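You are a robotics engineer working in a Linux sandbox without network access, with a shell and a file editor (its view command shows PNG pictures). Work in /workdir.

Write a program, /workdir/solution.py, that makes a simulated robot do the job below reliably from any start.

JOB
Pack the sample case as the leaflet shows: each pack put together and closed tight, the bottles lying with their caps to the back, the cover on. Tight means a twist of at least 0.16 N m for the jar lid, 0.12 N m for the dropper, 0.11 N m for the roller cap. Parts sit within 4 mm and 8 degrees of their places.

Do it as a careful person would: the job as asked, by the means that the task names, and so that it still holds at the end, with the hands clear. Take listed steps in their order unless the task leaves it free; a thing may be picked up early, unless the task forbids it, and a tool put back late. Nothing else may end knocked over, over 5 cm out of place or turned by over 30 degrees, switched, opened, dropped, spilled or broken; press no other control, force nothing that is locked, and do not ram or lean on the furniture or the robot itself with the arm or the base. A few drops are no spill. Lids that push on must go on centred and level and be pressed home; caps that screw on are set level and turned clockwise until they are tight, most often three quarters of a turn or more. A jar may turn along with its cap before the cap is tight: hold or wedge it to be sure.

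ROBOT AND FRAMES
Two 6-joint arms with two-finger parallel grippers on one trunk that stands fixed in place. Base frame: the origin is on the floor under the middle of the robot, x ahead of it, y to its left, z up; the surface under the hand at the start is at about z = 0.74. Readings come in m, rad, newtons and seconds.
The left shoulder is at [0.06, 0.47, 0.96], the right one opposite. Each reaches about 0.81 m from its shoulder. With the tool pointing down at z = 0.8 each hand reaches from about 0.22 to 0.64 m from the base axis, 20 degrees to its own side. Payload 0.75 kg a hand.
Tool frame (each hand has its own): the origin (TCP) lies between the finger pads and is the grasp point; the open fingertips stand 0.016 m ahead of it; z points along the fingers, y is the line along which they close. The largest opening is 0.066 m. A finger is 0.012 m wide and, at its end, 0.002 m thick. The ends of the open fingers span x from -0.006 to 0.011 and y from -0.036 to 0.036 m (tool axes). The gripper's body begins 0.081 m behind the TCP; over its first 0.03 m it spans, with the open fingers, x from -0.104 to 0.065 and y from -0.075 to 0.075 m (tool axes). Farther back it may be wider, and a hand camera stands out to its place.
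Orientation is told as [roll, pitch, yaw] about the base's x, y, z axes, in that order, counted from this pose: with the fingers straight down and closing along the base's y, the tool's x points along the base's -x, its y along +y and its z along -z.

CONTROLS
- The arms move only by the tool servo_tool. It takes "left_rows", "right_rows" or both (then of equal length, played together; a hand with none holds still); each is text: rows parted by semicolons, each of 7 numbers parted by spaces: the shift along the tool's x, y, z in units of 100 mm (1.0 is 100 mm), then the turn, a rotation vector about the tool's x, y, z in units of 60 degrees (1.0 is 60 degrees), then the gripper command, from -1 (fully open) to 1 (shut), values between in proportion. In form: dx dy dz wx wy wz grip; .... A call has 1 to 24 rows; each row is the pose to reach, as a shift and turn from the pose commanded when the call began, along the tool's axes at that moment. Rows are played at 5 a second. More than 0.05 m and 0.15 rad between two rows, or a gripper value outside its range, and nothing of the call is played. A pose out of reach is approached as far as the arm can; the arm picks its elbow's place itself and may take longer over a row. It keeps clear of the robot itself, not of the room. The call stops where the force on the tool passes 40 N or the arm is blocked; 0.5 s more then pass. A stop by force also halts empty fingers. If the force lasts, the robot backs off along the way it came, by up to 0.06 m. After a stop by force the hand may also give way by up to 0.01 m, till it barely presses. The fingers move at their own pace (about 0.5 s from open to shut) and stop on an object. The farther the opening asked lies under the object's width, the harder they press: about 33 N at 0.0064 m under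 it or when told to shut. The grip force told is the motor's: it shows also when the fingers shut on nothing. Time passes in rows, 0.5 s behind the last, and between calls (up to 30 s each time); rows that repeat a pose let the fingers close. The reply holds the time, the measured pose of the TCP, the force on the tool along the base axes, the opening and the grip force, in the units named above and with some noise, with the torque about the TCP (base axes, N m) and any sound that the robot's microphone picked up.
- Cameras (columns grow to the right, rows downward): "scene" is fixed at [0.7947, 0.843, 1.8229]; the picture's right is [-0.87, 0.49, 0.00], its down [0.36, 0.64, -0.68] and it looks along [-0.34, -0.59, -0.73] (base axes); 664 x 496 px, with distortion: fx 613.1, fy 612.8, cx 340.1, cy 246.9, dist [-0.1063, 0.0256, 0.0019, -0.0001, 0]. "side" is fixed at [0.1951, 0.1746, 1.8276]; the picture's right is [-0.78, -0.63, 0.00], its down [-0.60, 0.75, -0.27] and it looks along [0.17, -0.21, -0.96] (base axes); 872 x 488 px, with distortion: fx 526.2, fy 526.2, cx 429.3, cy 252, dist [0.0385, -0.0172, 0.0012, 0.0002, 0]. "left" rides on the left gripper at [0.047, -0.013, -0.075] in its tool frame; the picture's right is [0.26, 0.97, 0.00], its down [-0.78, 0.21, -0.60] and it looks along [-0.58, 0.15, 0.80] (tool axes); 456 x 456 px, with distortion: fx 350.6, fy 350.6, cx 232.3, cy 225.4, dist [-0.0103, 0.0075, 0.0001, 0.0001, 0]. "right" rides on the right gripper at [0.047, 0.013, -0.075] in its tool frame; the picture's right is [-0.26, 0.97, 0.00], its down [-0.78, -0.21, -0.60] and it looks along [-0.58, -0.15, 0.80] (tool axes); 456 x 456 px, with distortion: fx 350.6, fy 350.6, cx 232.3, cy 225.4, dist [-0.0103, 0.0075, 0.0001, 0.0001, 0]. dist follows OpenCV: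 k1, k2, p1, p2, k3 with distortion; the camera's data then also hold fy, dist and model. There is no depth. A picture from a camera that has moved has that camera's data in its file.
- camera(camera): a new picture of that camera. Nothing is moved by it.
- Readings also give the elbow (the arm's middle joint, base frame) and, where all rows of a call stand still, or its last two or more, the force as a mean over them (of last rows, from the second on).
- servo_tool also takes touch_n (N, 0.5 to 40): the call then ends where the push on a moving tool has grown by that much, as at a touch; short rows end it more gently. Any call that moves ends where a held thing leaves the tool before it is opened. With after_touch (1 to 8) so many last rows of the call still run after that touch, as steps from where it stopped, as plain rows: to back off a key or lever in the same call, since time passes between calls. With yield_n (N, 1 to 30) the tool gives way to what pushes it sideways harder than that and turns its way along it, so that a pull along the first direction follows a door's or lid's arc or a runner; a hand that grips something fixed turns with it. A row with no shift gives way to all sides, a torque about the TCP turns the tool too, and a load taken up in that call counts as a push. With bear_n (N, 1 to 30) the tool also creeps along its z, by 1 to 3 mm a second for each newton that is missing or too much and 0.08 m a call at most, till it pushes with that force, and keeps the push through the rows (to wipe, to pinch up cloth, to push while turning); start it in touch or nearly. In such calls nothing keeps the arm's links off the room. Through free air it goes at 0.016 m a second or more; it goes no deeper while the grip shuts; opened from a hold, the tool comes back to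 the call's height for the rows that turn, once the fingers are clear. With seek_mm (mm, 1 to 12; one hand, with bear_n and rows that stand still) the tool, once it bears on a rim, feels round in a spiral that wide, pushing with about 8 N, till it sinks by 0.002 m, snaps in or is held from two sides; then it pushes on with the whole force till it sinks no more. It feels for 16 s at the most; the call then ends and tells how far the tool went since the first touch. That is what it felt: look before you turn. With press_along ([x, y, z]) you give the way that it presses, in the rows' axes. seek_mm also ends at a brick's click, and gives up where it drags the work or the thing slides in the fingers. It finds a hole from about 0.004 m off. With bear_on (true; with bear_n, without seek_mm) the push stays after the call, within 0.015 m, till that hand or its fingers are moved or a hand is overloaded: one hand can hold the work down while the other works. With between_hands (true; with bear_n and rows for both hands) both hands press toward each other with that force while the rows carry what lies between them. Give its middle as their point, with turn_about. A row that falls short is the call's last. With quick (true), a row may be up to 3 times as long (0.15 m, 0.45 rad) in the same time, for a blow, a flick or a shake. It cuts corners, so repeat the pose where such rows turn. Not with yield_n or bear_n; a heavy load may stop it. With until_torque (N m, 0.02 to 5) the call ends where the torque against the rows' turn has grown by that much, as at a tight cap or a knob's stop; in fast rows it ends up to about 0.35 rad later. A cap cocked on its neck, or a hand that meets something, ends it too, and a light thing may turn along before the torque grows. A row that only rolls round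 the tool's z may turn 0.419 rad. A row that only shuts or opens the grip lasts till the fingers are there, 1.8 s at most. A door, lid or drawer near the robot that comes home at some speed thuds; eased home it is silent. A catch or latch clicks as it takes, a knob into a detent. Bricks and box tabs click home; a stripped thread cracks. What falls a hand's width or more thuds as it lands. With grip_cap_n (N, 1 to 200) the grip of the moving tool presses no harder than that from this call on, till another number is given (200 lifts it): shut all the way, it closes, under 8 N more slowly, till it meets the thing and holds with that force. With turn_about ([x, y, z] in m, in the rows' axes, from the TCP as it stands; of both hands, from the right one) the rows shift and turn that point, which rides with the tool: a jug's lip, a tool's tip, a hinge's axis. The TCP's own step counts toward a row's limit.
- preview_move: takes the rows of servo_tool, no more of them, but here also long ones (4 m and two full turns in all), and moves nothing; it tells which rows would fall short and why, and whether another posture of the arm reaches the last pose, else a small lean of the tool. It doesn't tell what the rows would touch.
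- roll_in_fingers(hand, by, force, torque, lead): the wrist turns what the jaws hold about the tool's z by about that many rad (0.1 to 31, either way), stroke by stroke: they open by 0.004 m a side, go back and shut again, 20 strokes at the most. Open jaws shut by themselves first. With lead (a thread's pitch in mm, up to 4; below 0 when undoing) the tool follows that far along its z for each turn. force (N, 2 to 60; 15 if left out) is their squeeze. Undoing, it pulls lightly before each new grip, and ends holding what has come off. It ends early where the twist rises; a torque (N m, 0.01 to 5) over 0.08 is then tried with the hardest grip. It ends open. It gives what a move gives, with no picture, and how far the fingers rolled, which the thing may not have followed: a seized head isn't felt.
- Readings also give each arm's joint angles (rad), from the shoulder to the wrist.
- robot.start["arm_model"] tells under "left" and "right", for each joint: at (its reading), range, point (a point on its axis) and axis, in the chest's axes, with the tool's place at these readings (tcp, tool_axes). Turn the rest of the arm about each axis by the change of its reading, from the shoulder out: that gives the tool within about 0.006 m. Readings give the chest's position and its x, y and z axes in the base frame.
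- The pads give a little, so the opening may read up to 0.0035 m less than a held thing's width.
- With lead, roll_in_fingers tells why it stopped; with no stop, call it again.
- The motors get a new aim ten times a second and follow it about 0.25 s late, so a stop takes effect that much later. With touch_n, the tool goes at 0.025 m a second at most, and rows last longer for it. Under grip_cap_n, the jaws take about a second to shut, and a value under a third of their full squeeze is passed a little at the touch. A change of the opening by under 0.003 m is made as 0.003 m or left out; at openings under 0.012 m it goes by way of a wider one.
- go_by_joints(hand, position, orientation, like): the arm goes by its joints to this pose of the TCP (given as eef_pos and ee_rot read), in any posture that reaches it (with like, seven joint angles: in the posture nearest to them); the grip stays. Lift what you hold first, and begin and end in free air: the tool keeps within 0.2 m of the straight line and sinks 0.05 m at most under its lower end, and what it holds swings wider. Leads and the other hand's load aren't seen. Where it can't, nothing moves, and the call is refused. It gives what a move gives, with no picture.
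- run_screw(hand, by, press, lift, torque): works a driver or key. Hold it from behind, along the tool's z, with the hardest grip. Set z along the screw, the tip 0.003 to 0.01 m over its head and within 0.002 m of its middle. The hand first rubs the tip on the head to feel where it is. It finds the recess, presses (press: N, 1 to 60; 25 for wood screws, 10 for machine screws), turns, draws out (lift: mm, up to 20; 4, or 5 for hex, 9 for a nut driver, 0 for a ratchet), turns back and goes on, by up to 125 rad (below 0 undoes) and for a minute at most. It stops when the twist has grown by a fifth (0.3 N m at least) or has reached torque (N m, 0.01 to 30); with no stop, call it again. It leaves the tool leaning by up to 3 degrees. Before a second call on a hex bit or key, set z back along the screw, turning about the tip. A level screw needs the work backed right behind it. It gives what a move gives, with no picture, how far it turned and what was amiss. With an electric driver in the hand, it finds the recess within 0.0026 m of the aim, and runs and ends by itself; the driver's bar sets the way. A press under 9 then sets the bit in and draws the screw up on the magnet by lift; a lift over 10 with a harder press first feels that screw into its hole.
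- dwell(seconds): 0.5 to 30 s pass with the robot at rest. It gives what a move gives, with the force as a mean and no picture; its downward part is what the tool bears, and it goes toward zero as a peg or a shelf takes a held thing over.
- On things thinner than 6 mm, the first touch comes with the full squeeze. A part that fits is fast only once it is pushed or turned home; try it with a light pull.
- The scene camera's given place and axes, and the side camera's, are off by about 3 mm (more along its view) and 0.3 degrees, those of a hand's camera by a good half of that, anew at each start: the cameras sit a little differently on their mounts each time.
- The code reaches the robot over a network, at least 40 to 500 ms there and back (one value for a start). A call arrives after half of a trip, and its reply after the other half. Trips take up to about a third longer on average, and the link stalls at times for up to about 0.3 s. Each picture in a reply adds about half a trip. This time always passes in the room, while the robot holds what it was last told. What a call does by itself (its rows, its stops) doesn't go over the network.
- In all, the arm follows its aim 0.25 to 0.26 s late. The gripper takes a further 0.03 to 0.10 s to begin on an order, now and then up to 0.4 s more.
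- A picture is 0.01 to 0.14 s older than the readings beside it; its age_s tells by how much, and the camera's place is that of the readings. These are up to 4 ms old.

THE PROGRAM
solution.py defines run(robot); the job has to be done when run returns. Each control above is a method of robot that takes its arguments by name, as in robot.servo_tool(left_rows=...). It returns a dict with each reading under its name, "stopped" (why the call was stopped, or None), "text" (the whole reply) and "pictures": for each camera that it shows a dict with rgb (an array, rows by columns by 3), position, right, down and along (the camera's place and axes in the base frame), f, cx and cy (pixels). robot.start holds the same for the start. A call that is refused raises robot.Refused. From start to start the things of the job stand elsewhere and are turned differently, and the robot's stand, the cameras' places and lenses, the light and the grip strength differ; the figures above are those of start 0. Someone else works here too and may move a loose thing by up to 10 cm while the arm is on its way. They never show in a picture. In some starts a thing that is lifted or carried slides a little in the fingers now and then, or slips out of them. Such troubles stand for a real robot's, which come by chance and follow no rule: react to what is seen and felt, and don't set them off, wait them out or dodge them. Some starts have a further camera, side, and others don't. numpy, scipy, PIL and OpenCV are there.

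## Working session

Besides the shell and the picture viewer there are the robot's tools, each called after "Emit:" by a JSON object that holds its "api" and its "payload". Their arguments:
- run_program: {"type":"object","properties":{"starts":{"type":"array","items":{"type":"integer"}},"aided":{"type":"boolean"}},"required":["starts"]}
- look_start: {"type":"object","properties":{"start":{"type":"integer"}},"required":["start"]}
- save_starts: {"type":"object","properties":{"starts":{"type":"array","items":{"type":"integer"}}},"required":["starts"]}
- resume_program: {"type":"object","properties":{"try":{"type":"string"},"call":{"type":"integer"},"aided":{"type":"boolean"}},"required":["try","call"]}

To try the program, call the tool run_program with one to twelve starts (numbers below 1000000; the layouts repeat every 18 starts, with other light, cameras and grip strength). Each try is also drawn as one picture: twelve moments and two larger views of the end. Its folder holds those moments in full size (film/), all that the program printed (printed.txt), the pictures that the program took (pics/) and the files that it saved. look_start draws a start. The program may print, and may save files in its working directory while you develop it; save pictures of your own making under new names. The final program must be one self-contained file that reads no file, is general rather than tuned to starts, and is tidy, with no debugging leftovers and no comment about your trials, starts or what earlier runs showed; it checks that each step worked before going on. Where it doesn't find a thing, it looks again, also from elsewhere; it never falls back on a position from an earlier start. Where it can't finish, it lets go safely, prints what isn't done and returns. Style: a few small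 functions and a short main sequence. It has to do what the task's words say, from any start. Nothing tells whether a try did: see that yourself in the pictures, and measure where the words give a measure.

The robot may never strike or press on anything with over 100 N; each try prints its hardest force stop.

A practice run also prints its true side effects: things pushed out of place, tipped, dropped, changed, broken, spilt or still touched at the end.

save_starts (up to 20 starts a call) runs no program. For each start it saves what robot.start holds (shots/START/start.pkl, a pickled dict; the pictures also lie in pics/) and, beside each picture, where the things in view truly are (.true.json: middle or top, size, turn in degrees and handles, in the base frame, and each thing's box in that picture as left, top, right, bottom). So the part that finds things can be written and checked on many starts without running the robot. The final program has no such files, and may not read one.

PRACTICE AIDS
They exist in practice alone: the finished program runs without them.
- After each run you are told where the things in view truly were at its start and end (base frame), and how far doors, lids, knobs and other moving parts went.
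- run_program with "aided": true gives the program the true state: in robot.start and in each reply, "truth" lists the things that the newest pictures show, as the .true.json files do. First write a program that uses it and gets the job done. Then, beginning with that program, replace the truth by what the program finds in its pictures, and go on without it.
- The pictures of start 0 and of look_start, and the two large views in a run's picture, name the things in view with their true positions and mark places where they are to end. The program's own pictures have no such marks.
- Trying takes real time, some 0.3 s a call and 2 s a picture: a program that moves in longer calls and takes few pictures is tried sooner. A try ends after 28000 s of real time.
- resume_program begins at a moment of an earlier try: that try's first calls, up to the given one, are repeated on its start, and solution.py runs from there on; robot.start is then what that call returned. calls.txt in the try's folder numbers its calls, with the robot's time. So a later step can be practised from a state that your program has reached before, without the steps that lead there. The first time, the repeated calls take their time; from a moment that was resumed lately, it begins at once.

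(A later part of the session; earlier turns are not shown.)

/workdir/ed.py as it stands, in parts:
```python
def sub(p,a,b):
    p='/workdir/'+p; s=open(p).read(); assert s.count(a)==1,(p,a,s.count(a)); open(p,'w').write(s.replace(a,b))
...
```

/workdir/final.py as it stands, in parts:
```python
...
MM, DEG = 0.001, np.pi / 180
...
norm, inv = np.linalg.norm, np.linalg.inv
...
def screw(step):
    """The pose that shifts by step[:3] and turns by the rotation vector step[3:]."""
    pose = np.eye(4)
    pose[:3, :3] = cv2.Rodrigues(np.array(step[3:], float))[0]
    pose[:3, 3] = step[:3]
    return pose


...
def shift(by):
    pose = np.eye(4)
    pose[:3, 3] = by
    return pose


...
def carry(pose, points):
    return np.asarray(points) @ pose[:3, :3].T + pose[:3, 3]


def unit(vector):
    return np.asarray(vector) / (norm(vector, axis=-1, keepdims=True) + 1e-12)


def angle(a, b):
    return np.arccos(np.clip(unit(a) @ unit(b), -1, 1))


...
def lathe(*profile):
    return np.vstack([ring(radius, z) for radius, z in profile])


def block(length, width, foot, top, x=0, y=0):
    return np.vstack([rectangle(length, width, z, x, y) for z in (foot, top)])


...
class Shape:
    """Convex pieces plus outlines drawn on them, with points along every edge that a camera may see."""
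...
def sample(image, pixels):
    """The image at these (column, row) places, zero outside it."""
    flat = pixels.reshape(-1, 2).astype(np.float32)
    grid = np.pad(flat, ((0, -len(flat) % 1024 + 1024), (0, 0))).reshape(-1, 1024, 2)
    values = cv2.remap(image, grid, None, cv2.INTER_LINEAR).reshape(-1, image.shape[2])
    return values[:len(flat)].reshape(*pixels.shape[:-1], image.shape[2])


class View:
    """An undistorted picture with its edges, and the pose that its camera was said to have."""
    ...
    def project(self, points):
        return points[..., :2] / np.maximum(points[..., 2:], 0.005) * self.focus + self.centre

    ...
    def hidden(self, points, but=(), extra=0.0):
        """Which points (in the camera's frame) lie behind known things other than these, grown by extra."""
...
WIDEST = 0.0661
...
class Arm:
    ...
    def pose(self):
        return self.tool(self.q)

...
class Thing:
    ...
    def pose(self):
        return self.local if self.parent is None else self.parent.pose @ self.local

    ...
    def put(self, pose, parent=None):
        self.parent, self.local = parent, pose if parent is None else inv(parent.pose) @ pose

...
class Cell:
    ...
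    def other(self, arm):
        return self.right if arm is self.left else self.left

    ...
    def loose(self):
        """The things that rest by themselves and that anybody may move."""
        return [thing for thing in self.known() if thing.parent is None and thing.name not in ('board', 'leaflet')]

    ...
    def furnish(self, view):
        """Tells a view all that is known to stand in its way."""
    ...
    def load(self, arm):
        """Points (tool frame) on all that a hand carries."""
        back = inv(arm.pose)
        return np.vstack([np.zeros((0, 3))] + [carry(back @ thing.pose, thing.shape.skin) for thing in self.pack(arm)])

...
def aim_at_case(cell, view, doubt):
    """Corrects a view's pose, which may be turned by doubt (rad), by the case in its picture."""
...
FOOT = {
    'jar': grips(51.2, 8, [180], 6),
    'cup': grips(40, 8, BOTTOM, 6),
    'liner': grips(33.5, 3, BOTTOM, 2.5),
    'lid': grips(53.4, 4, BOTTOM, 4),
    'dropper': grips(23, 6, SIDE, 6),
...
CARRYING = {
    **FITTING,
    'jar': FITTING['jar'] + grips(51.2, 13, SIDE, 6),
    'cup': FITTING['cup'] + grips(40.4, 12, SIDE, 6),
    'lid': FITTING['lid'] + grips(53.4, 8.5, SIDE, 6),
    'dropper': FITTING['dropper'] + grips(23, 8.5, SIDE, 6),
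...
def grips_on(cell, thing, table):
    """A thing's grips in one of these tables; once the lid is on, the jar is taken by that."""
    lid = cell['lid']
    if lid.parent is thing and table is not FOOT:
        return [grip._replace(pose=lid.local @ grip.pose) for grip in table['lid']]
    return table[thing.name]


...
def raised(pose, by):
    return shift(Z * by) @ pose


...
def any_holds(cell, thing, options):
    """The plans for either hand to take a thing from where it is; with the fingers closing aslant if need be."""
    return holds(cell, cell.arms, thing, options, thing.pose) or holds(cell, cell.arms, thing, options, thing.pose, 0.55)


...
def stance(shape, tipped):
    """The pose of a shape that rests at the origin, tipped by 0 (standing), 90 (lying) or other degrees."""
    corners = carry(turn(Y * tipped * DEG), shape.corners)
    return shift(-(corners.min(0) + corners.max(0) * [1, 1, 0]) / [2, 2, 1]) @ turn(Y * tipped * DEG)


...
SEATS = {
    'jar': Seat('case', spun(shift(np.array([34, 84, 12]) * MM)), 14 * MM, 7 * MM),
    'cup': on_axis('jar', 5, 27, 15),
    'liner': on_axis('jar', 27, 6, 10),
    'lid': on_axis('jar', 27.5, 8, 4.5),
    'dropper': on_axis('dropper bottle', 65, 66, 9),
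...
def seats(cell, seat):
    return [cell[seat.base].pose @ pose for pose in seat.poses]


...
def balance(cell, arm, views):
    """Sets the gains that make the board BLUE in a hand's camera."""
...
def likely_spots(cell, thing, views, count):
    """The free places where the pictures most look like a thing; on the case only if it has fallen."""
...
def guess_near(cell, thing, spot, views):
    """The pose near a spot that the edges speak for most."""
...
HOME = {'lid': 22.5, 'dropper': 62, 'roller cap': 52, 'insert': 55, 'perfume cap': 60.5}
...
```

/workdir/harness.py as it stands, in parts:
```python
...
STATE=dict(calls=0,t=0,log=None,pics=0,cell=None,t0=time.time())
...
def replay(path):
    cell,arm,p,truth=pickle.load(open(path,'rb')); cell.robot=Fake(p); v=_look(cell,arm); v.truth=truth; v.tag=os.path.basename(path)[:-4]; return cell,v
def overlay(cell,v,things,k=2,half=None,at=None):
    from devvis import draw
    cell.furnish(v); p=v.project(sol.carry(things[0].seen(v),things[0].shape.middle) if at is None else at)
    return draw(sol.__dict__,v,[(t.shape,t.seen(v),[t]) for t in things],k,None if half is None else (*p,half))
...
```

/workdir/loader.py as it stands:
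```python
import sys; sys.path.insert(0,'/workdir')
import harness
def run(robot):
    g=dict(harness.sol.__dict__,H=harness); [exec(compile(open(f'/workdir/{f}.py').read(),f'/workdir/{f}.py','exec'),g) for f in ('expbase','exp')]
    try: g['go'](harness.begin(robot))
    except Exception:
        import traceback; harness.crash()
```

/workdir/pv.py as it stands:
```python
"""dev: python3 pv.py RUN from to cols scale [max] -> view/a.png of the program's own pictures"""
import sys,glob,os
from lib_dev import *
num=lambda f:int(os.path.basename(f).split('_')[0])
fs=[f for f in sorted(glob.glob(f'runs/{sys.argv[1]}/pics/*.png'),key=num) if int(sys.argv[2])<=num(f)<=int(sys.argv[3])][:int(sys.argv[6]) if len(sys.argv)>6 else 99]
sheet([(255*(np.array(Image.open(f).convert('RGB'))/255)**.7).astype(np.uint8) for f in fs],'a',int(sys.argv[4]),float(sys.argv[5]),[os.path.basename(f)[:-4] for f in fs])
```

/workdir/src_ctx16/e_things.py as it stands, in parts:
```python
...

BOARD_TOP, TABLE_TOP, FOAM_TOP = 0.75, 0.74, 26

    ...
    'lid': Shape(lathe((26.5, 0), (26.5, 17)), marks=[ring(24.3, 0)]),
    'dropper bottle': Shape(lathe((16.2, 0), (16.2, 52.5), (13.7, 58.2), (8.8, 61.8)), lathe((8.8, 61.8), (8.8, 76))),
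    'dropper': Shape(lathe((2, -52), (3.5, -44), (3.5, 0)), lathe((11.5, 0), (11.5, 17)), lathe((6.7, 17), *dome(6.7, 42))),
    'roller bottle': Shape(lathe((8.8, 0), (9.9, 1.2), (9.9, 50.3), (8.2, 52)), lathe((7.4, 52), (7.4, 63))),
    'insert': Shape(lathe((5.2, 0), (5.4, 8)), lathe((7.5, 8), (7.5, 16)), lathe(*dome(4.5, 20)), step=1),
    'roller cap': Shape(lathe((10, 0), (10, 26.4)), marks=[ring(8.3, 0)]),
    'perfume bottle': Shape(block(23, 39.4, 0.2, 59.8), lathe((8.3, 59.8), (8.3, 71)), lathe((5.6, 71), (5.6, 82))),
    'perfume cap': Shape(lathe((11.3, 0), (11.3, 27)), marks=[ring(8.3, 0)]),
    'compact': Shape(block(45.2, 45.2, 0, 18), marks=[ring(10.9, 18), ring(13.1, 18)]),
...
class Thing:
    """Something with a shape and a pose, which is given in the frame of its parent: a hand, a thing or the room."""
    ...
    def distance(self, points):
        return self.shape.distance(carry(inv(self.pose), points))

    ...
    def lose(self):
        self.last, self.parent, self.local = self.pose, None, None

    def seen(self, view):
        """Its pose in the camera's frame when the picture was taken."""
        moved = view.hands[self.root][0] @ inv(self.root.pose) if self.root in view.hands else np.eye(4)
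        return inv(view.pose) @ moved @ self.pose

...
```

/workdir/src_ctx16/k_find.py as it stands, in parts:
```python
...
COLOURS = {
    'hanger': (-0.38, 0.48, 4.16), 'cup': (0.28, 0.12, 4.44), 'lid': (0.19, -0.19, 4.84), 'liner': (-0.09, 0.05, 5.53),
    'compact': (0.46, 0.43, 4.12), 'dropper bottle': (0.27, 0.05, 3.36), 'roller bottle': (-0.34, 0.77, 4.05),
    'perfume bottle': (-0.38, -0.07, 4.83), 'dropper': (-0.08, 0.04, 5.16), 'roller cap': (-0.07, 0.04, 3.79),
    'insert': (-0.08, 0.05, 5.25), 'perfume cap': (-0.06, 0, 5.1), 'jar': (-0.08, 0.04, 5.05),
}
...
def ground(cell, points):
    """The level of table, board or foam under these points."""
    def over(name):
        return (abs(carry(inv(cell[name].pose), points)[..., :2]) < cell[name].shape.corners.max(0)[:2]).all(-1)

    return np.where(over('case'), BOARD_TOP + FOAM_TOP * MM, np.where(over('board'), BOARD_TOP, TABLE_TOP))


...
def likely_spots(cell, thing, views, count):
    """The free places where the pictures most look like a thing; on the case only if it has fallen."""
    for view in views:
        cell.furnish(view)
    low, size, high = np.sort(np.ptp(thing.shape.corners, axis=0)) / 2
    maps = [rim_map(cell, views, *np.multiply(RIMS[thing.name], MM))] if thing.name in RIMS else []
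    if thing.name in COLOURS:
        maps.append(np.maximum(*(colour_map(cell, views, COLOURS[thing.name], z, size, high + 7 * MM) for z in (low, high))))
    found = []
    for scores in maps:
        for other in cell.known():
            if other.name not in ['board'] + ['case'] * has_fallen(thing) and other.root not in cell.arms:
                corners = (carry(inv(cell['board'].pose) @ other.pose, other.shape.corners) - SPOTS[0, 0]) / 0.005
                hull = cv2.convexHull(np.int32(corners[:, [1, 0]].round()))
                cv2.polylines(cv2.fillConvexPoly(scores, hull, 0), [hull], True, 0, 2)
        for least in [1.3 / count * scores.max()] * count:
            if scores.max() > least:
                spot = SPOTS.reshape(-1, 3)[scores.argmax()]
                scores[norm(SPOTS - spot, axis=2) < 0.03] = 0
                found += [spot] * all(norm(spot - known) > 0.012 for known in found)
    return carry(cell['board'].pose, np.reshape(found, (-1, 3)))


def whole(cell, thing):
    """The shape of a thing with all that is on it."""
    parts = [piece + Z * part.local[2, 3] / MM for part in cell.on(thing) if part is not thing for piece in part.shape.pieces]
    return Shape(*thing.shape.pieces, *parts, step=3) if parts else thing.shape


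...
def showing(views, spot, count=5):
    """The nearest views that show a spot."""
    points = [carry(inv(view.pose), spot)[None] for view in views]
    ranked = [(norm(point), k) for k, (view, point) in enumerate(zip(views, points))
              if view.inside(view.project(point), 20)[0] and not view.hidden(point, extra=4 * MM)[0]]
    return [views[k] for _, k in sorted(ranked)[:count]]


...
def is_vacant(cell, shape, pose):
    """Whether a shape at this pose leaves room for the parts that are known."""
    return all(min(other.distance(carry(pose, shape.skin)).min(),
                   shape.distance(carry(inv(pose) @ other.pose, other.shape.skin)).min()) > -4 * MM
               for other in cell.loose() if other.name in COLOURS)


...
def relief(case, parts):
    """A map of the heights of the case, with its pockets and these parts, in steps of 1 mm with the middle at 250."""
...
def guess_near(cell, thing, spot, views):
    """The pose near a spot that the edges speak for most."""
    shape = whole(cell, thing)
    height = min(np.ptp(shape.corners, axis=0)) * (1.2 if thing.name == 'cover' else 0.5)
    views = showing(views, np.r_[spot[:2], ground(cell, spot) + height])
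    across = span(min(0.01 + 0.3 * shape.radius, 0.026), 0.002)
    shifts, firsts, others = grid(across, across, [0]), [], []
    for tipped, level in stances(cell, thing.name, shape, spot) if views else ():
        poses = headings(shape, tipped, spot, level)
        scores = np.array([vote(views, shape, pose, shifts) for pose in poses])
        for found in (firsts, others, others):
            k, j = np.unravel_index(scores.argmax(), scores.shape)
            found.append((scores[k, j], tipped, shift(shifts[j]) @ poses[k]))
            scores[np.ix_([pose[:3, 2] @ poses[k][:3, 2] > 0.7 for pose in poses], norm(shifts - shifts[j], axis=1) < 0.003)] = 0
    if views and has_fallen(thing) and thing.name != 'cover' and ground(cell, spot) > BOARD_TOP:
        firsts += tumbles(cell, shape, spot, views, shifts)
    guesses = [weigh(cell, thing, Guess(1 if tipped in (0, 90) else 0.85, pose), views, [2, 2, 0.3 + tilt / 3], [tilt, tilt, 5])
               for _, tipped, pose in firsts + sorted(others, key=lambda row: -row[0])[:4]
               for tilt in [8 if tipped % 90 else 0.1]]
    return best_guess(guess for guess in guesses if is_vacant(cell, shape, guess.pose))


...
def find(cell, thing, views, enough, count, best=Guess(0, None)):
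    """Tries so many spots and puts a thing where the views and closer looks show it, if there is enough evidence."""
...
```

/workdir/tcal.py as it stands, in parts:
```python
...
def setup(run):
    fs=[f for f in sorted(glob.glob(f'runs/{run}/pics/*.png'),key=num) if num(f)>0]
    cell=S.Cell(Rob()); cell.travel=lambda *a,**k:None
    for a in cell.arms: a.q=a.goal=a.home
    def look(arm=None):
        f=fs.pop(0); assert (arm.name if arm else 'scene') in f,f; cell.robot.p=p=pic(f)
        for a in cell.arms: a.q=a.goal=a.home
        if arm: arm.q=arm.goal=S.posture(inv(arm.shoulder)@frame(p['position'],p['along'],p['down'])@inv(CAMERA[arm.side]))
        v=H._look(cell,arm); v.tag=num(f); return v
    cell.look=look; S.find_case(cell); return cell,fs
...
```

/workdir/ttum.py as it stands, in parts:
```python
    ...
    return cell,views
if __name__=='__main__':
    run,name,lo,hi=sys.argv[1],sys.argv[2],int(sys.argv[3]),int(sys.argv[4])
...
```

```bash
cd /workdir; cat > tunlog.py <<'EOF'
"""dev: views from an unlogged run's pictures, aimed at the case"""
import harness as H,glob,sys,json,os,numpy as np,time,cv2
from PIL import Image
from sol import *
H.STATE['quiet']=1
def build(run,lo,hi,case,board):
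    cell,_=H.replay(sorted(glob.glob('runs/061_start261/looks/*.pkl'))[60])
    for t in cell.things.values(): t.parent=t.local=t.last=None
    cell['case'].put(shift([*case,.75])); cell['board'].put(shift([*board,.75])); views=[]
    for f in sorted(glob.glob(f'runs/{run}/pics/*.png'),key=lambda f:int(os.path.basename(f).split('_')[0])):
        n,h=os.path.basename(f)[:-4].split('_')
        if lo<=int(n)<=hi and h in('left','right'):
            p=json.load(open(f[:-4]+'.json')); p['rgb']=np.array(Image.open(f).convert('RGB')); v=View(p); v.arm=getattr(cell,h); v.hands={v.arm:(v.pose@inv(v.arm.mount),WIDEST)}; v.tag=n
            ok=aim_at_case(cell,v,.14) and aim_at_case(cell,v,.03)
            if ok: views.append(v)
    for a in cell.arms:
        if any(v.arm is a for v in views): balance(cell,a,[v for v in views if v.arm is a])
    return cell,views
if __name__=='__main__':
    cell,views=build('064_start313',435,454,(.497,-.03),(.452,-.03)); print([v.tag for v in views])
    cell['jar'].put(seats(cell,SEATS['jar'])[0],cell['case']); cell['cup'].put(seats(cell,SEATS['cup'])[0],cell['jar'])
    th=cell['liner']; th.last=shift([.53,.054,.85]); c=np.array([.484,.046,.78]); views=views[2:]
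    for spot in likely_spots(cell,th,views,5):
        g=guess_near(cell,th,spot,views)
        print((spot-c).round(3)[:2],round(g.evidence,2),g.pose is not None and (((carry(g.pose,th.shape.middle)-c)*1000).round(1),round(angle(g.pose[:3,2],Z)/DEG)))
    g=guess_near(cell,th,c,views); print('at truth',g.evidence,((carry(g.pose,th.shape.middle)-c)*1000).round(1),round(angle(g.pose[:3,2],Z)/DEG))
EOF
python3 tunlog.py; python3 pv.py 064_start313 483 640 8 0.37 48
```

```text
['435', '441', '444', '447', '450', '454']
[-0.002 -0.001] 0 False
[-0.117 -0.166] 2.06 (array([-117.2, -157.8,   -6.4]), 90)
[-0.012 -0.151] 0 False
[-0.042 -0.246] 0.35 (array([ -42.6, -245.1,  -26. ]), 0)
[0.208 0.114] 1.86 (array([211.9, 131.2, -16.4]), 90)
[-0.057 -0.256] 0.38 (array([ -41.8, -245.2,  -26. ]), 0)
[ 0.173 -0.166] 2.77 (array([ 190.1, -170.3,  -16.4]), 90)
[0.253 0.044] 1.2 (array([245.1,  26. , -16.4]), 90)Traceback (most recent call last):
  File "/workdir/tunlog.py", line 26, in <module>
    g=guess_near(cell,th,c,views); print('at truth',g.evidence,((carry(g.pose,th.shape.middle)-c)*1000).round(1),round(angle(g.pose[:3,2],Z)/DEG))
                                                                 ~~~~~^^^^^^^^^^^^^^^^^^^^^^^^
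  File "/workdir/src/a_geom.py", line 67, in carry
    return np.asarray(points) @ pose[:3, :3].T + pose[:3, 3]
                                ~~~~^^^^^^^^
TypeError: 'NoneType' object is not subscriptable
```

View /workdir/view/a.png

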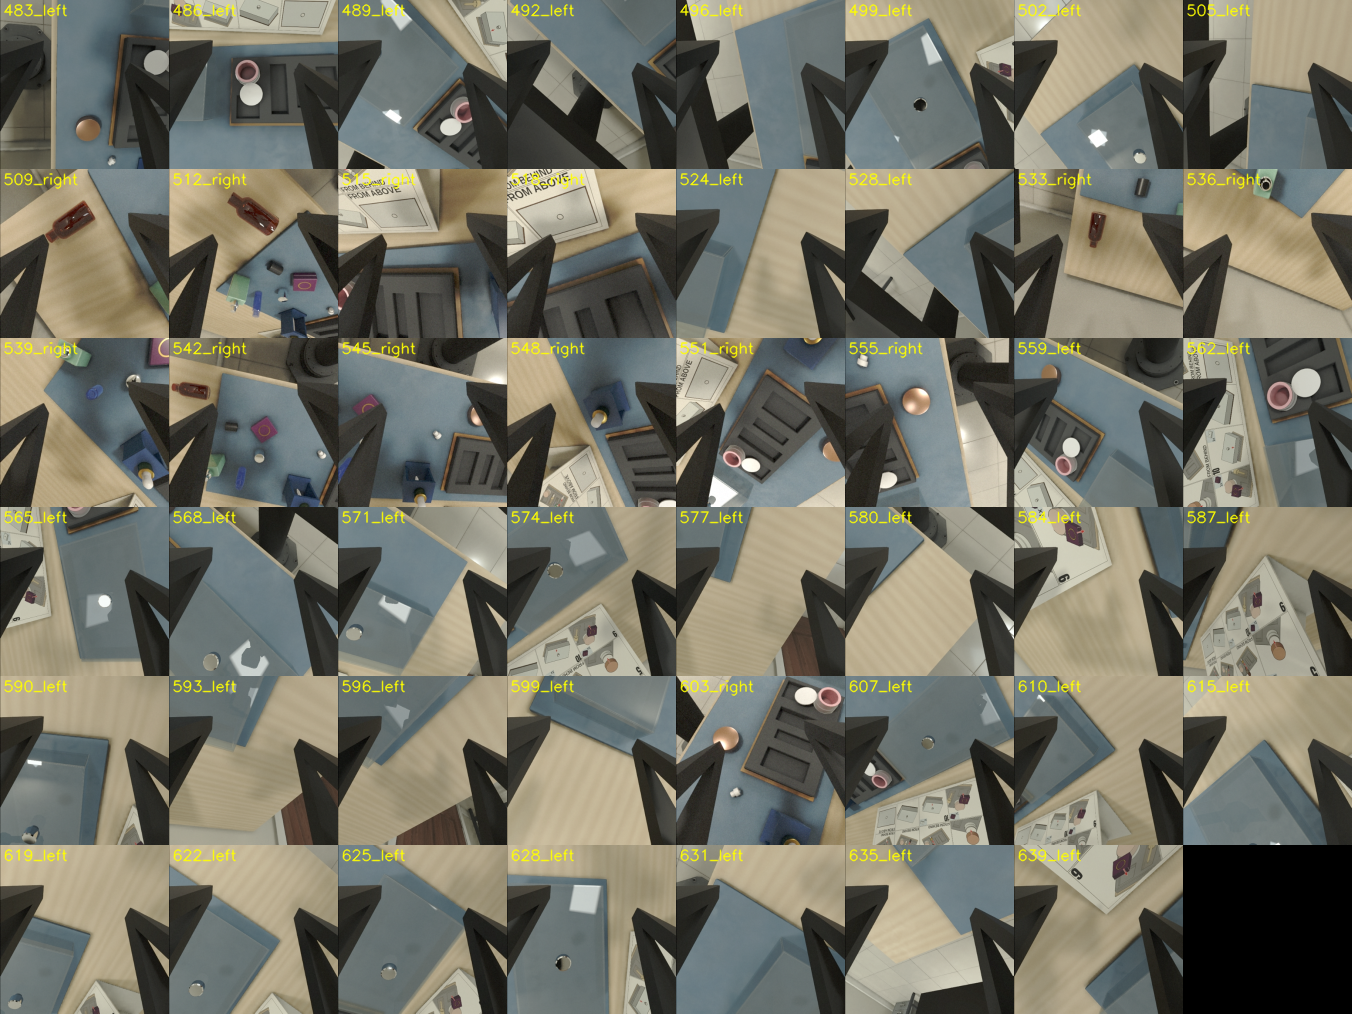

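```bash
cd /workdir; cut -c1-240 fuzz.py | head -50; sed -n 8,40p src/e_things.py | grep -n "case\|cover\|POCKETS\|hanger" | cut -c1-200; sed -n '/^class Shape/,/def distance/p' src/a_geom.py | head -40
```

```text
"""dev: one step of the job, planned with a thing displaced or fallen: python3 fuzz.py from to [-v]"""
from dry import *
import sys,io,traceback
import signal
def _late(*a): raise TimeoutError()
signal.signal(signal.SIGALRM,_late)
ALL=list(JOB)
def make(seed):
    r=np.random.default_rng(seed); n=int(r.integers(18)); cell=layout(n,int(r.integers(2)))
    k=int(r.choice([i for i,(a,_) in enumerate(ALL) if a is put_in]+[4,6,11]))
    for a,name in ALL[:k]:
        th=cell[name]
        if a is put_in: th.parent,th.local=cell[SEATS[name].base],SEATS[name].poses[0]
        else: th.local,th.tight=shift(Z*HOME[name]*MM),True
    a,name=ALL[k]; th=cell[name]; base=cell[SEATS[name].base]
    if a is not put_in: th=base
    elif 'bottle' in base.name and r.uniform()<.3: th=base
    fell=r.uniform()<.7 or th.parent is not None
    origin=th.middle[:2] if r.uniform()<.6 or not fell else (th.middle[:2]+base.middle[:2])/2 if r.uniform()<.5 else np.array([cell['board'].pose[0,3]-.07,cell['board'].pose[1,3]])
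    shape=whole(cell,th); others=[o for o in cell.known() if not th.bears(o) and o.name!='board']
    opts=[0] if th.name=='cover' else [90] if th.name=='dropper' else [0,90,90] if 'bottle' in th.name else [90,90,90,0] if th.name=='insert' else [0,0,180,90] if th.name in('jar','cup','compact','lid') else [0,180] if th.name=='liner' else
    tipped=int(r.choice(opts)) if fell else int(90*round(angle(th.pose[:3,2],Z)/DEG/90))
    for _ in range(500):
        spot=np.r_[origin+heading(r.uniform(0,7))[:2]*r.uniform(.0,.11),0]; yaw=r.uniform(0,7)
        pose=screw([*spot[:2],0,0,0,yaw])@stance(shape,tipped); pts=carry(pose,shape.corners); lv=ground(cell,pts)
        if lv.max()!=lv.min() and tipped==90 or lv.max()>.76 or carry(inv(cell['board'].pose),spot)[0]<-.155: continue
        if lv.max()!=ground(cell,spot): continue
        pose=raised(pose,lv.max()); pts=carry(pose,shape.points)
        if all(o.distance(pts).min()>(.002 if fell else .01) and shape.distance(carry(inv(pose)@o.pose,o.shape.points)).min()>.002 for o in others): break
    else: return None
    th.put(pose); return cell,k,f"L{n} {a.__name__[:5]} {name}{'' if th.name==name else ' /'+th.name} tip {tipped} {'fell' if fell else 'moved'} at {th.middle.round(3).tolist()} yaw {yaw/DEG%360:.0f}"
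if __name__=='__main__':
  for seed in eval(sys.argv[1]):
    log=io.StringIO(); H.STATE.update(log=None if '-v' in sys.argv else log,calls=0,t=0,pics=0); t0=time.time(); res='OK'
    if not (m:=make(seed)): continue
    cell,k,text=m; S.JOB=ALL[:k+1+(ALL[k][0] is screw_tight and k==4)]; S.print=lambda *a:None
    signal.alarm(240)
    try: S.work(cell)
    except Trouble as e: res=f'FAIL {e}'
    except Exception as e: res='CRASH '+repr(e)+' '+' < '.join(f'{f.name}:{f.lineno}' for f in traceback.extract_tb(e.__traceback__)[::-1][:5])
    L=log.getvalue().splitlines()
    print(seed,res,'|',text,'| calls',H.STATE['calls'],'cpu',round(time.time()-t0),'grasps',sum('grasp' in l for l in L),'meet',sum('meeting' in l for l in L),list(dict.fromkeys(l.split('TROUBLE')[1] for l in L if 'TROUBLE' in l)),flush=Tru
5:POCKETS = [ring(27.2, 12, 34, 84), rectangle(48.5, 48.5, 17, -38, 84), rectangle(108, 35.5, 12.8, 0, 18),
8:    'case': Shape(block(158, 254, 0, 6), np.vstack([block(144, 240, 6, 24.8), rectangle(141.6, 237.6, FOAM_TOP)]), step=4,
9:                  marks=[floor * (X + Y) + Z * FOAM_TOP for floor in POCKETS]),
12:    'hanger': Shape(block(64, 60, 0, 3), block(44, 3, 3, 61.5, y=28), block(44, 3, 3, 61.5, y=-28),
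27:    'cover': Shape(block(248, 152, 0, 56), lathe((11.7, 56), (11.7, 74.3)), clear=True, step=4),
class Shape:
    """Convex pieces plus outlines drawn on them, with points along every edge that a camera may see."""

    def __init__(self, *pieces, marks=(), step=2.0, clear=False, cut=-np.inf):
        hulls = [ConvexHull(np.asarray(piece) * MM) for piece in pieces]
        self.planes = [np.unique(hull.equations.round(7), axis=0) for hull in hulls]
        self.corners = np.vstack([hull.points[hull.vertices] for hull in hulls])
        self.middle = (self.corners.min(0) + self.corners.max(0)) / 2
        self.radius = norm(self.corners - self.middle, axis=1).max()
        self.pieces, self.clear = pieces, clear
        self.round = self.distance(carry(turn(Z * 0.3), self.corners)).max() < 0.3 * MM
        edges = [edge for hull in hulls for edge in hull_edges(hull)]
        edges += [(a * MM, b * MM, Z, -Z) for mark in marks for a, b in zip(mark, np.roll(mark, 1, 0))]
        samples = []
        for a, b, one, other in edges:
            count = max(1, round(norm(b - a) / (step * MM)))
            samples += [(a + (b - a) * (k + 0.5) / count, b - a, one, other) for k in range(count)]
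        samples = np.array([row for row in samples if row[0][2] > cut * MM])
        self.points, self.tangents, self.faces = samples[:, 0], unit(samples[:, 1]), samples[:, 2:]
        self.sharp = (self.faces[:, 0] * self.faces[:, 1]).sum(1) < 0.45
        self.skin = self.points[np.unique((self.points / (self.radius / 4)).round(), axis=0, return_index=True)[1]]

    def distance(self, points):
```

```bash
cd /workdir; python3 - <<'EOF'
from ed import sub
p='src/k_find.py'
sub(p,'''    """The level of table, board or foam under these points."""
    def over(name):
        return (abs(carry(inv(cell[name].pose), points)[..., :2]) < cell[name].shape.corners.max(0)[:2]).all(-1)

    return np.where(over('case'), BOARD_TOP + FOAM_TOP * MM, np.where(over('board'), BOARD_TOP, TABLE_TOP))
''','''    """The level of table, board or foam under these points; of the cover too, while a fallen thing is missing."""
    levels, tops = TABLE_TOP, {'board': 0, 'case': FOAM_TOP}
    if cell['cover'] in cell.loose() and any(thing.has_fallen and thing.local is None for thing in cell.things.values()):
        tops['cover'] = COVER_TOP
    for name, top in tops.items():
        over = (abs(carry(inv(cell[name].pose), points)[..., :2]) < cell[name].shape.corners.max(0)[:2]).all(-1)
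        levels = np.where(over, BOARD_TOP + top * MM, levels)
    return levels
''')
sub(p,"on the case only if it has fallen","on the case or the cover only if it has fallen")
sub(p,"['case'] * thing.has_fallen","['case', 'cover'] * thing.has_fallen")
sub(p,"for other in cell.loose() if other.name in COLOURS)","for other in cell.loose() if other.name != 'case')")
sub(p,"and ground(cell, spot) > BOARD_TOP:","and ground(cell, spot) == BOARD_TOP + FOAM_TOP * MM:")
p='src/e_things.py'
sub(p,"BOARD_TOP, TABLE_TOP, FOAM_TOP = 0.75, 0.74, 26","BOARD_TOP, TABLE_TOP = 0.75, 0.74\nFOAM_TOP, COVER_TOP = 26, 56")
sub(p,"Shape(block(248, 152, 0, 56), lathe((11.7, 56), (11.7, 74.3))","Shape(block(248, 152, 0, COVER_TOP), lathe((11.7, COVER_TOP), (11.7, 74.3))")
EOF
cat > fall.py <<'EOF'
"""dev: paints a fallen part into logged survey pictures and looks for it: python3 fall.py seeds"""
import harness as H,glob,sys,numpy as np,time,cv2,pickle,io,copy
from sol import *
import sol as S
from ttum import load
H.STATE['quiet']=1; S.look_twice=lambda *a,**k:[]
RUNS=[f'061_start{n}' for n in (261,263,265,266,268,269)]
def colour(name,arm):
    a,b,g=COLOURS[name]; return (np.exp([g+a,g,g+b])-12)/arm.gain
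def paint(cell,v,parts):
    eye=v.pose[:3,3]; case=cell['case']; big=cv2.resize(v.rgb,None,fx=2,fy=2).astype(float); depth=np.full(big.shape[:2],9.)
    for part in parts:
        px=v.project(carry(part.seen(v),part.shape.corners))*2+.5
        lo=np.clip(px.min(0)-2,0,911).astype(int); hi=np.clip(px.max(0)+2,0,911).astype(int)
        if (hi<=lo).any() or part.seen(v)[2,3]<.05: continue
        u,w=np.meshgrid(np.arange(lo[0],hi[0]),np.arange(lo[1],hi[1])); u,w=u.ravel(),w.ravel()
        rays=np.c_[((np.c_[u,w]-.5)/2-v.centre)/v.focus,np.ones(len(u))]; back=inv(part.seen(v)); o=back[:3,3]; d=rays@back[:3,:3].T
        for pl in part.shape.planes:
            den=d@pl[:,:3].T; t=-(pl[:,:3]@o+pl[:,3])/np.where(abs(den)<1e-9,1e-9,den)
            tin=np.where(den<0,t,-9); k=tin.argmax(1); t0=tin.max(1); ok=(t0<np.where(den>0,t,9).min(1))&(t0<depth[w,u])
            if not ok.any(): continue
            i=np.flatnonzero(ok); P=rays[i]*t0[i,None]; W=carry(v.pose,P); vis=~v.hidden(P,[case,*parts])
            top=.776; cross=eye+(W-eye)*((top-eye[2])/(W[:,2]-eye[2]))[:,None]
            h=sample(relief(case,[]),carry(inv(case.pose),cross)[:,:2]/MM+250)[:,0]
            vis&=(W[:,2]>top)|(h<.024); i=i[vis]; n=pl[k[i],:3]@part.pose[:3,:3].T
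            depth[w[i],u[i]]=t0[i]; big[w[i],u[i]]=colour(part.name,v.arm)*(.7+.3*n@unit(np.array([.3,.2,1])))[:,None]
    new=cv2.GaussianBlur(cv2.resize(big,(456,456),interpolation=cv2.INTER_AREA),(0,0),.7); m=cv2.dilate(np.uint8(cv2.resize(np.float32(depth<9),(456,456))>0),None)>0
    v.rgb=np.where(m[...,None],np.clip(new+np.random.default_rng(0).normal(0,2,new.shape),0,255),v.rgb).astype(np.uint8)
def drop(cell,th,r,on):
    shape=whole(cell,th); case=cell['case']; seated=[p for p in cell.on(case) if p is not case]
    opts=[90] if 'dropper' in th.name or 'bottle' in th.name else [90] if th.name=='insert' else [0,180] if th.name in('liner','lid','compact') else [0,90,180]
    for _ in range(900):
        tipped=int(r.choice(opts)); spot=carry(cell[on].pose,r.uniform(-1,1,3)*(cell[on].shape.corners.max(0)-.012)*[1,1,0])
        pose=screw([*spot[:2],0,0,0,r.uniform(0,7) if r.uniform()<.7 else r.integers(2)*np.pi])@stance(shape,tipped)
        if on=='cover': pose=raised(pose,.806)
        else:
            pts=carry(inv(case.pose)@pose,shape.points); gap=sample(relief(case,[]),pts[:,:2]/MM+250)[:,0]-pts[:,2]; pose=raised(pose,gap.max())
            touch=pts[gap>gap.max()-.0012,:2]; mid=carry(inv(case.pose)@pose,shape.middle)[:2]
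            if cv2.pointPolygonTest(cv2.convexHull(np.float32(touch*1000)),tuple(mid*1000),True)<-1.5: continue
        pts=carry(pose,shape.points)
        if all(o.distance(pts).min()>-1e-4 and shape.distance(carry(inv(pose)@o.pose,o.shape.points)).min()>-1e-4 for o in seated+[cell['cover']]): return pose,tipped
    return None,None
NAMES=['liner','cup','lid','jar','compact','insert','roller cap','perfume cap','dropper bottle','roller bottle','perfume bottle','liner']
if __name__=='__main__':
  for seed in eval(sys.argv[1]):
    r=np.random.default_rng(seed); run=RUNS[seed//12%len(RUNS)]; name=NAMES[seed%12]; t0=time.time()
    n=int(glob.glob(f'runs/{run}/cp_*surveyed.pkl')[0].split('cp_')[1][:4]); _,views=load(run,n-50,n)
    cell,_=pickle.load(open(sorted(glob.glob(f'runs/{run}/cp_*put_in_jar.pkl'))[0],'rb'))
    for v in views: v.arm=getattr(cell,v.arm.name); v.hands={getattr(cell,h.name):p for h,p in v.hands.items()}
    on='cover' if r.uniform()<.35 and name in('liner','cup','lid','jar','perfume cap') else 'case'
    def ghost(t):
        g=Thing('ghost '+t.name,t.shape); g.put(t.pose); cell.things[g.name]=g
    th=cell[name]; ghost(th); parts=[th]
    if name!='jar': ghost(cell['jar']); cell['jar'].put(seats(cell,SEATS['jar'])[0],cell['case']); parts.append(cell['jar'])
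    if 'bottle' in name:
        cap=cell[{'dropper bottle':'dropper','roller bottle':'roller cap','perfume bottle':'perfume cap'}[name]]; ghost(cap); cap.parent,cap.local=th,shift(Z*HOME[cap.name]*MM); parts.append(cap)
    pose,tipped=drop(cell,th,r,on)
    if pose is None: continue
    th.put(pose); mid=th.middle
    for v in views: cell.furnish(v); paint(cell,v,parts)
    shown=showing(views,mid+Z*.03,1); th.put(raised(pose,.08)); th.lose(); H.STATE['log']=io.StringIO()
    find(cell,th,views,2.2,5); ev=H.STATE['log'].getvalue().split('] ')[-1].strip()
    err=norm(th.middle-mid)*1000 if th.known else -1; tilt=angle(th.pose[:3,2],pose[:3,2])/DEG if th.known else -1
    if not th.known: th.put(pose)
    if shown: cv2.imwrite(f'view/f_{seed}.png',H.overlay(cell,shown[0],cell.on(th),1,80,carry(inv(shown[0].pose),mid))[...,::-1])
    th.put(pose)
    for k in [k for k in cell.things if k.startswith('ghost')]: del cell.things[k]
    plans=any_holds(cell,th,grips_on(cell,th,CARRYING)+FOOT[name])
    print(seed,name,on,'tip',tipped,(carry(inv(cell[on].pose),mid)*1000).round().tolist(),'ev',ev,'err %.0f mm %.0f deg'%(err,tilt),'plans',len(plans),plans and round(plans[0].score,2),'BAD'*bool(not 0<=err<6 or not plans),round(time.time()-t0),flush=True)
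EOF
(timeout 560 python3 fall.py "range(0,36,2)" > m0.txt 2>&1 & timeout 560 python3 fall.py "range(1,36,2)" > m1.txt 2>&1; wait); sort -n m0.txt m1.txt | cut -c1-150
```

```text
0 liner case tip 180 [48.0, -107.0, 30.0] ev 10.16 err 1 mm 1 deg plans 88 1.82  10
1 cup case tip 180 [-48.0, 103.0, 40.0] ev 7.455 err 0 mm 0 deg plans 203 1.94  10
2 lid cover tip 0 [70.0, -52.0, 65.0] ev 10.773 err 0 mm 0 deg plans 166 1.28  11
3 jar cover tip 0 [67.0, 11.0, 72.0] ev 5.831 err 0 mm 0 deg plans 214 1.94  17
4 compact case tip 180 [64.0, -96.0, 35.0] ev 10.976 err 0 mm 0 deg plans 16 1.76  21
5 insert case tip 90 [-12.0, -105.0, 33.0] ev 4.075 err 0 mm 0 deg plans 7 1.93  7
6 roller cap case tip 90 [-18.0, -29.0, 36.0] ev 5.678 err 0 mm 1 deg plans 12 1.78  9
7 perfume cap case tip 180 [37.0, -63.0, 40.0] ev 9.501 err 0 mm 180 deg plans 93 1.86  8
8 dropper bottle case tip 90 [51.0, -42.0, 42.0] ev 11.396 err 0 mm 0 deg plans 11 1.19  74
9 roller bottle case tip 90 [-51.0, -114.0, 36.0] ev 13.27 err 0 mm 0 deg plans 9 1.37  18
10 perfume bottle case tip 90 [-41.0, 73.0, 37.0] ev 11.541 err 0 mm 0 deg plans 27 1.94  41
11 liner cover tip 180 [23.0, -60.0, 60.0] ev 12.021 err 0 mm 0 deg plans 69 1.16  10
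12 liner cover tip 180 [-70.0, -41.0, 60.0] ev 10.157 err 0 mm 0 deg plans 69 1.14  8
13 cup case tip 180 [42.0, -55.0, 40.0] ev 11.125 err 0 mm 0 deg plans 42 1.52  11
14 lid case tip 0 [29.0, -8.0, 35.0] ev 12.709 err 0 mm 0 deg plans 47 1.59  16
15 jar case tip 180 [-21.0, -10.0, 42.0] ev 5.335 err 0 mm 0 deg plans 50 1.6  32
16 compact case tip 180 [-54.0, -35.0, 35.0] ev 8.888 err 0 mm 0 deg plans 34 1.82  13
17 insert case tip 90 [-45.0, 13.0, 20.0] ev 1.19 err -1 mm -1 deg plans 8 1.89 BAD 11
18 roller cap case tip 180 [10.0, -6.0, 39.0] ev 2.431 err 122 mm 96 deg plans 71 1.76 BAD 16
19 perfume cap case tip 180 [5.0, -43.0, 40.0] ev 9.884 err 0 mm 180 deg plans 75 1.74  9
20 dropper bottle case tip 90 [-51.0, 125.0, 42.0] ev 9.184 err 0 mm 0 deg plans 13 1.77  35
21 roller bottle case tip 90 [-12.0, -97.0, 36.0] ev 12.426 err 0 mm 0 deg plans 5 1.67  38
22 perfume bottle case tip 90 [-43.0, -96.0, 38.0] ev 15.189 err 0 mm 0 deg plans 11 1.79  93
23 liner case tip 0 [-50.0, -89.0, 30.0] ev 14.934 err 0 mm 0 deg plans 124 1.91  13
24 liner cover tip 0 [-93.0, 31.0, 60.0] ev 12.775 err 0 mm 0 deg plans 158 1.33  7
25 cup cover tip 180 [-64.0, -17.0, 70.0] ev 9.27 err 0 mm 0 deg plans 207 1.94  9
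26 lid case tip 180 [-58.0, 49.0, 35.0] ev 10.464 err 0 mm 180 deg plans 186 1.88  9
27 jar case tip 0 [-51.0, -41.0, 42.0] ev 9.599 err 0 mm 0 deg plans 178 1.91  18
28 compact case tip 0 [36.0, -108.0, 35.0] ev 9.947 err 0 mm 180 deg plans 16 1.87  14
29 insert case tip 90 [-14.0, -28.0, 25.0] ev 2.511 err 0 mm 2 deg plans 10 1.25  6
30 roller cap case tip 0 [-52.0, -23.0, 39.0] ev 4.687 err 0 mm 0 deg plans 169 1.91  13
31 perfume cap case tip 90 [23.0, -6.0, 37.0] ev 9.869 err 0 mm 1 deg plans 6 1.64  9
32 dropper bottle case tip 90 [68.0, -113.0, 42.0] ev 11.992 err 0 mm 0 deg plans 9 1.49  56
33 roller bottle case tip 90 [35.0, 2.0, 36.0] ev 12.76 err 0 mm 0 deg plans 7 1.02  16
34 perfume bottle case tip 90 [48.0, -57.0, 38.0] ev 13.59 err 0 mm 0 deg plans 4 1.21  57
35 liner cover tip 180 [97.0, 57.0, 60.0] ev 2.074 err -1 mm -1 deg plans 25 0.98 BAD 7
```

```bash
cd /workdir; python3 build.py; python3 - <<'EOF'
import cv2,numpy as np,os
ims=[cv2.resize(cv2.imread(f'view/f_{s}.png'),(320,320)) for s in (17,18,35,29) if os.path.exists(f'view/f_{s}.png')]
cv2.imwrite('view/a.png',np.hstack(ims)); print(len(ims))
EOF
diff <(cat src_ctx16/*.py) <(cat src/*.py) | grep -c '^[<>]'; head -30 tfind.py | cut -c1-200
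```

```text
used once: ['__getitem__']
2398 lines; over 130: 0 longest 130
3
111
from tcal import *
S.most_telling=lambda arm,o,c:[0]*8; S.looking_at=lambda *a:[]
H.STATE['quiet']=1
cell,fs=setup('053_start112')
vl=S.calibrate(cell,cell.left)
for k in range(3):
    try: vr=S.calibrate(cell,cell.right)
    except S.Trouble as t: print(t)
sv=[cell.look(cell.right if 'right' in fs[0] else cell.left) for _ in range(16)]
print([v.tag for v in sv]); views=vl+vr+sv
for a in cell.arms: S.balance(cell,a,[v for v in views if v.arm is a]); print(a.gain)
cell['dropper'].parent, cell['dropper'].local = cell['hanger'], HANGING
for name in SEARCH_ORDER:
    th=cell[name]; spots=S.likely_spots(cell,th,views); g=[S.guess_near(cell,th,s,views) for s in spots]
    print(name,[(s[:2].round(3).tolist(),round(float(x.evidence),1)) for s,x in zip(spots,g)])
    b=best_guess(g)
    if b.evidence>2.5: th.put(b.pose)
    if name=='lid':
        m=np.maximum(*(S.colour_map(cell,views,COLOURS['roller cap'],z,0.01) for z in(0.01,0.013))); cv2.imwrite('view/a.png',cv2.resize(np.uint8(np.clip(m/m.max()*255,0,255)),None,fx=5,fy=5,interpola
```

View /workdir/view/a.png

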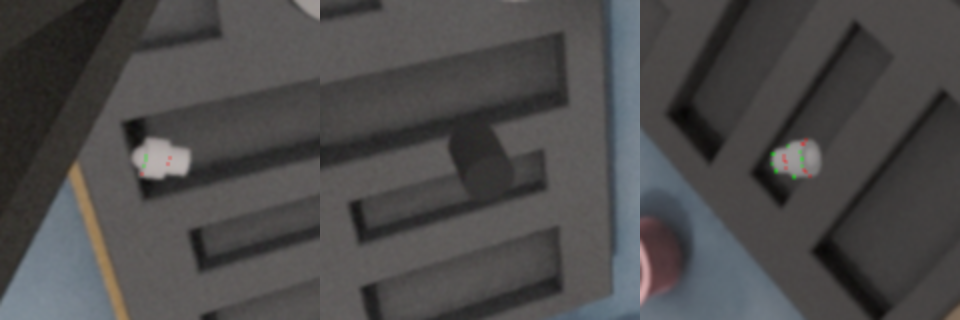

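```bash
cd /workdir; for r in 318 320; do ls runs/064_start$r/pics | grep png | sort -n | awk -F_ '$1>900' | sed 's/.png//; s/_right/r/; s/_left/l/' | tr '\n' ' ' | cut -c1-1000; echo; done; python3 pv.py 064_start318 1130 1260 8 0.37 32
```

```text
902r 913r 916r 920l 972l 992l 995r 1003r 1010r 1013l 1018l 1037r 1041r 1044r 1047r 1052r 1055r 1058r 1062l 1067r 1075r 1078r 1081l 1087l 1107r 1110r 1113r 1117r 1120r 1123r 1128l 1134r 1141r 1147r 1159r 1166r 1171r 1183r 1190r 1194r 1199r 1209r 1214r 1217r 1230r 1234l 1239r 1246r 1251r 1262r 1269r 1275r 1279l 1283l 1327r 1331r 1334r 1337r 1342l 1345l 1350r 1358r 1362r 1376l 1383l 1389l 1392r 1398r 1413l 1416l 1420r 1425l 1428l 1431l 1438l 1442l 1446r 1449r 1468l 1471l 

903r 906r 909r 912r 915r 918l 921l 924l 927l 930l 933l 937l 940l 944r 947r 951r 955r 965r 970r 975r 988r 991r 994r 998r 1001r 1004r 1011r 1016r 1022r 1031r 1036r 1041r 1052r 1056r 1060l 1111l 1132l 1135r 1143r 1150r 1153l 1158l 1177r 1181r 1185r 1188r 1191r 1195r 1202r 1207r 1213r 1286r 1301r 1308r 1314r 1320r 1330r 1335r 1341r 1355r 1358r 1362l 1366r 1373r 1378r 1393r 1400r 1406r 1410l 1413l 1433r 1436r 1439r 1443l 1446l 1453l 1459l 1462r 1465r 1480l 1485l 1489r 1492r 1496l 1499l 1506l 1510l 1513r 1517r 1538r 1541r 
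```

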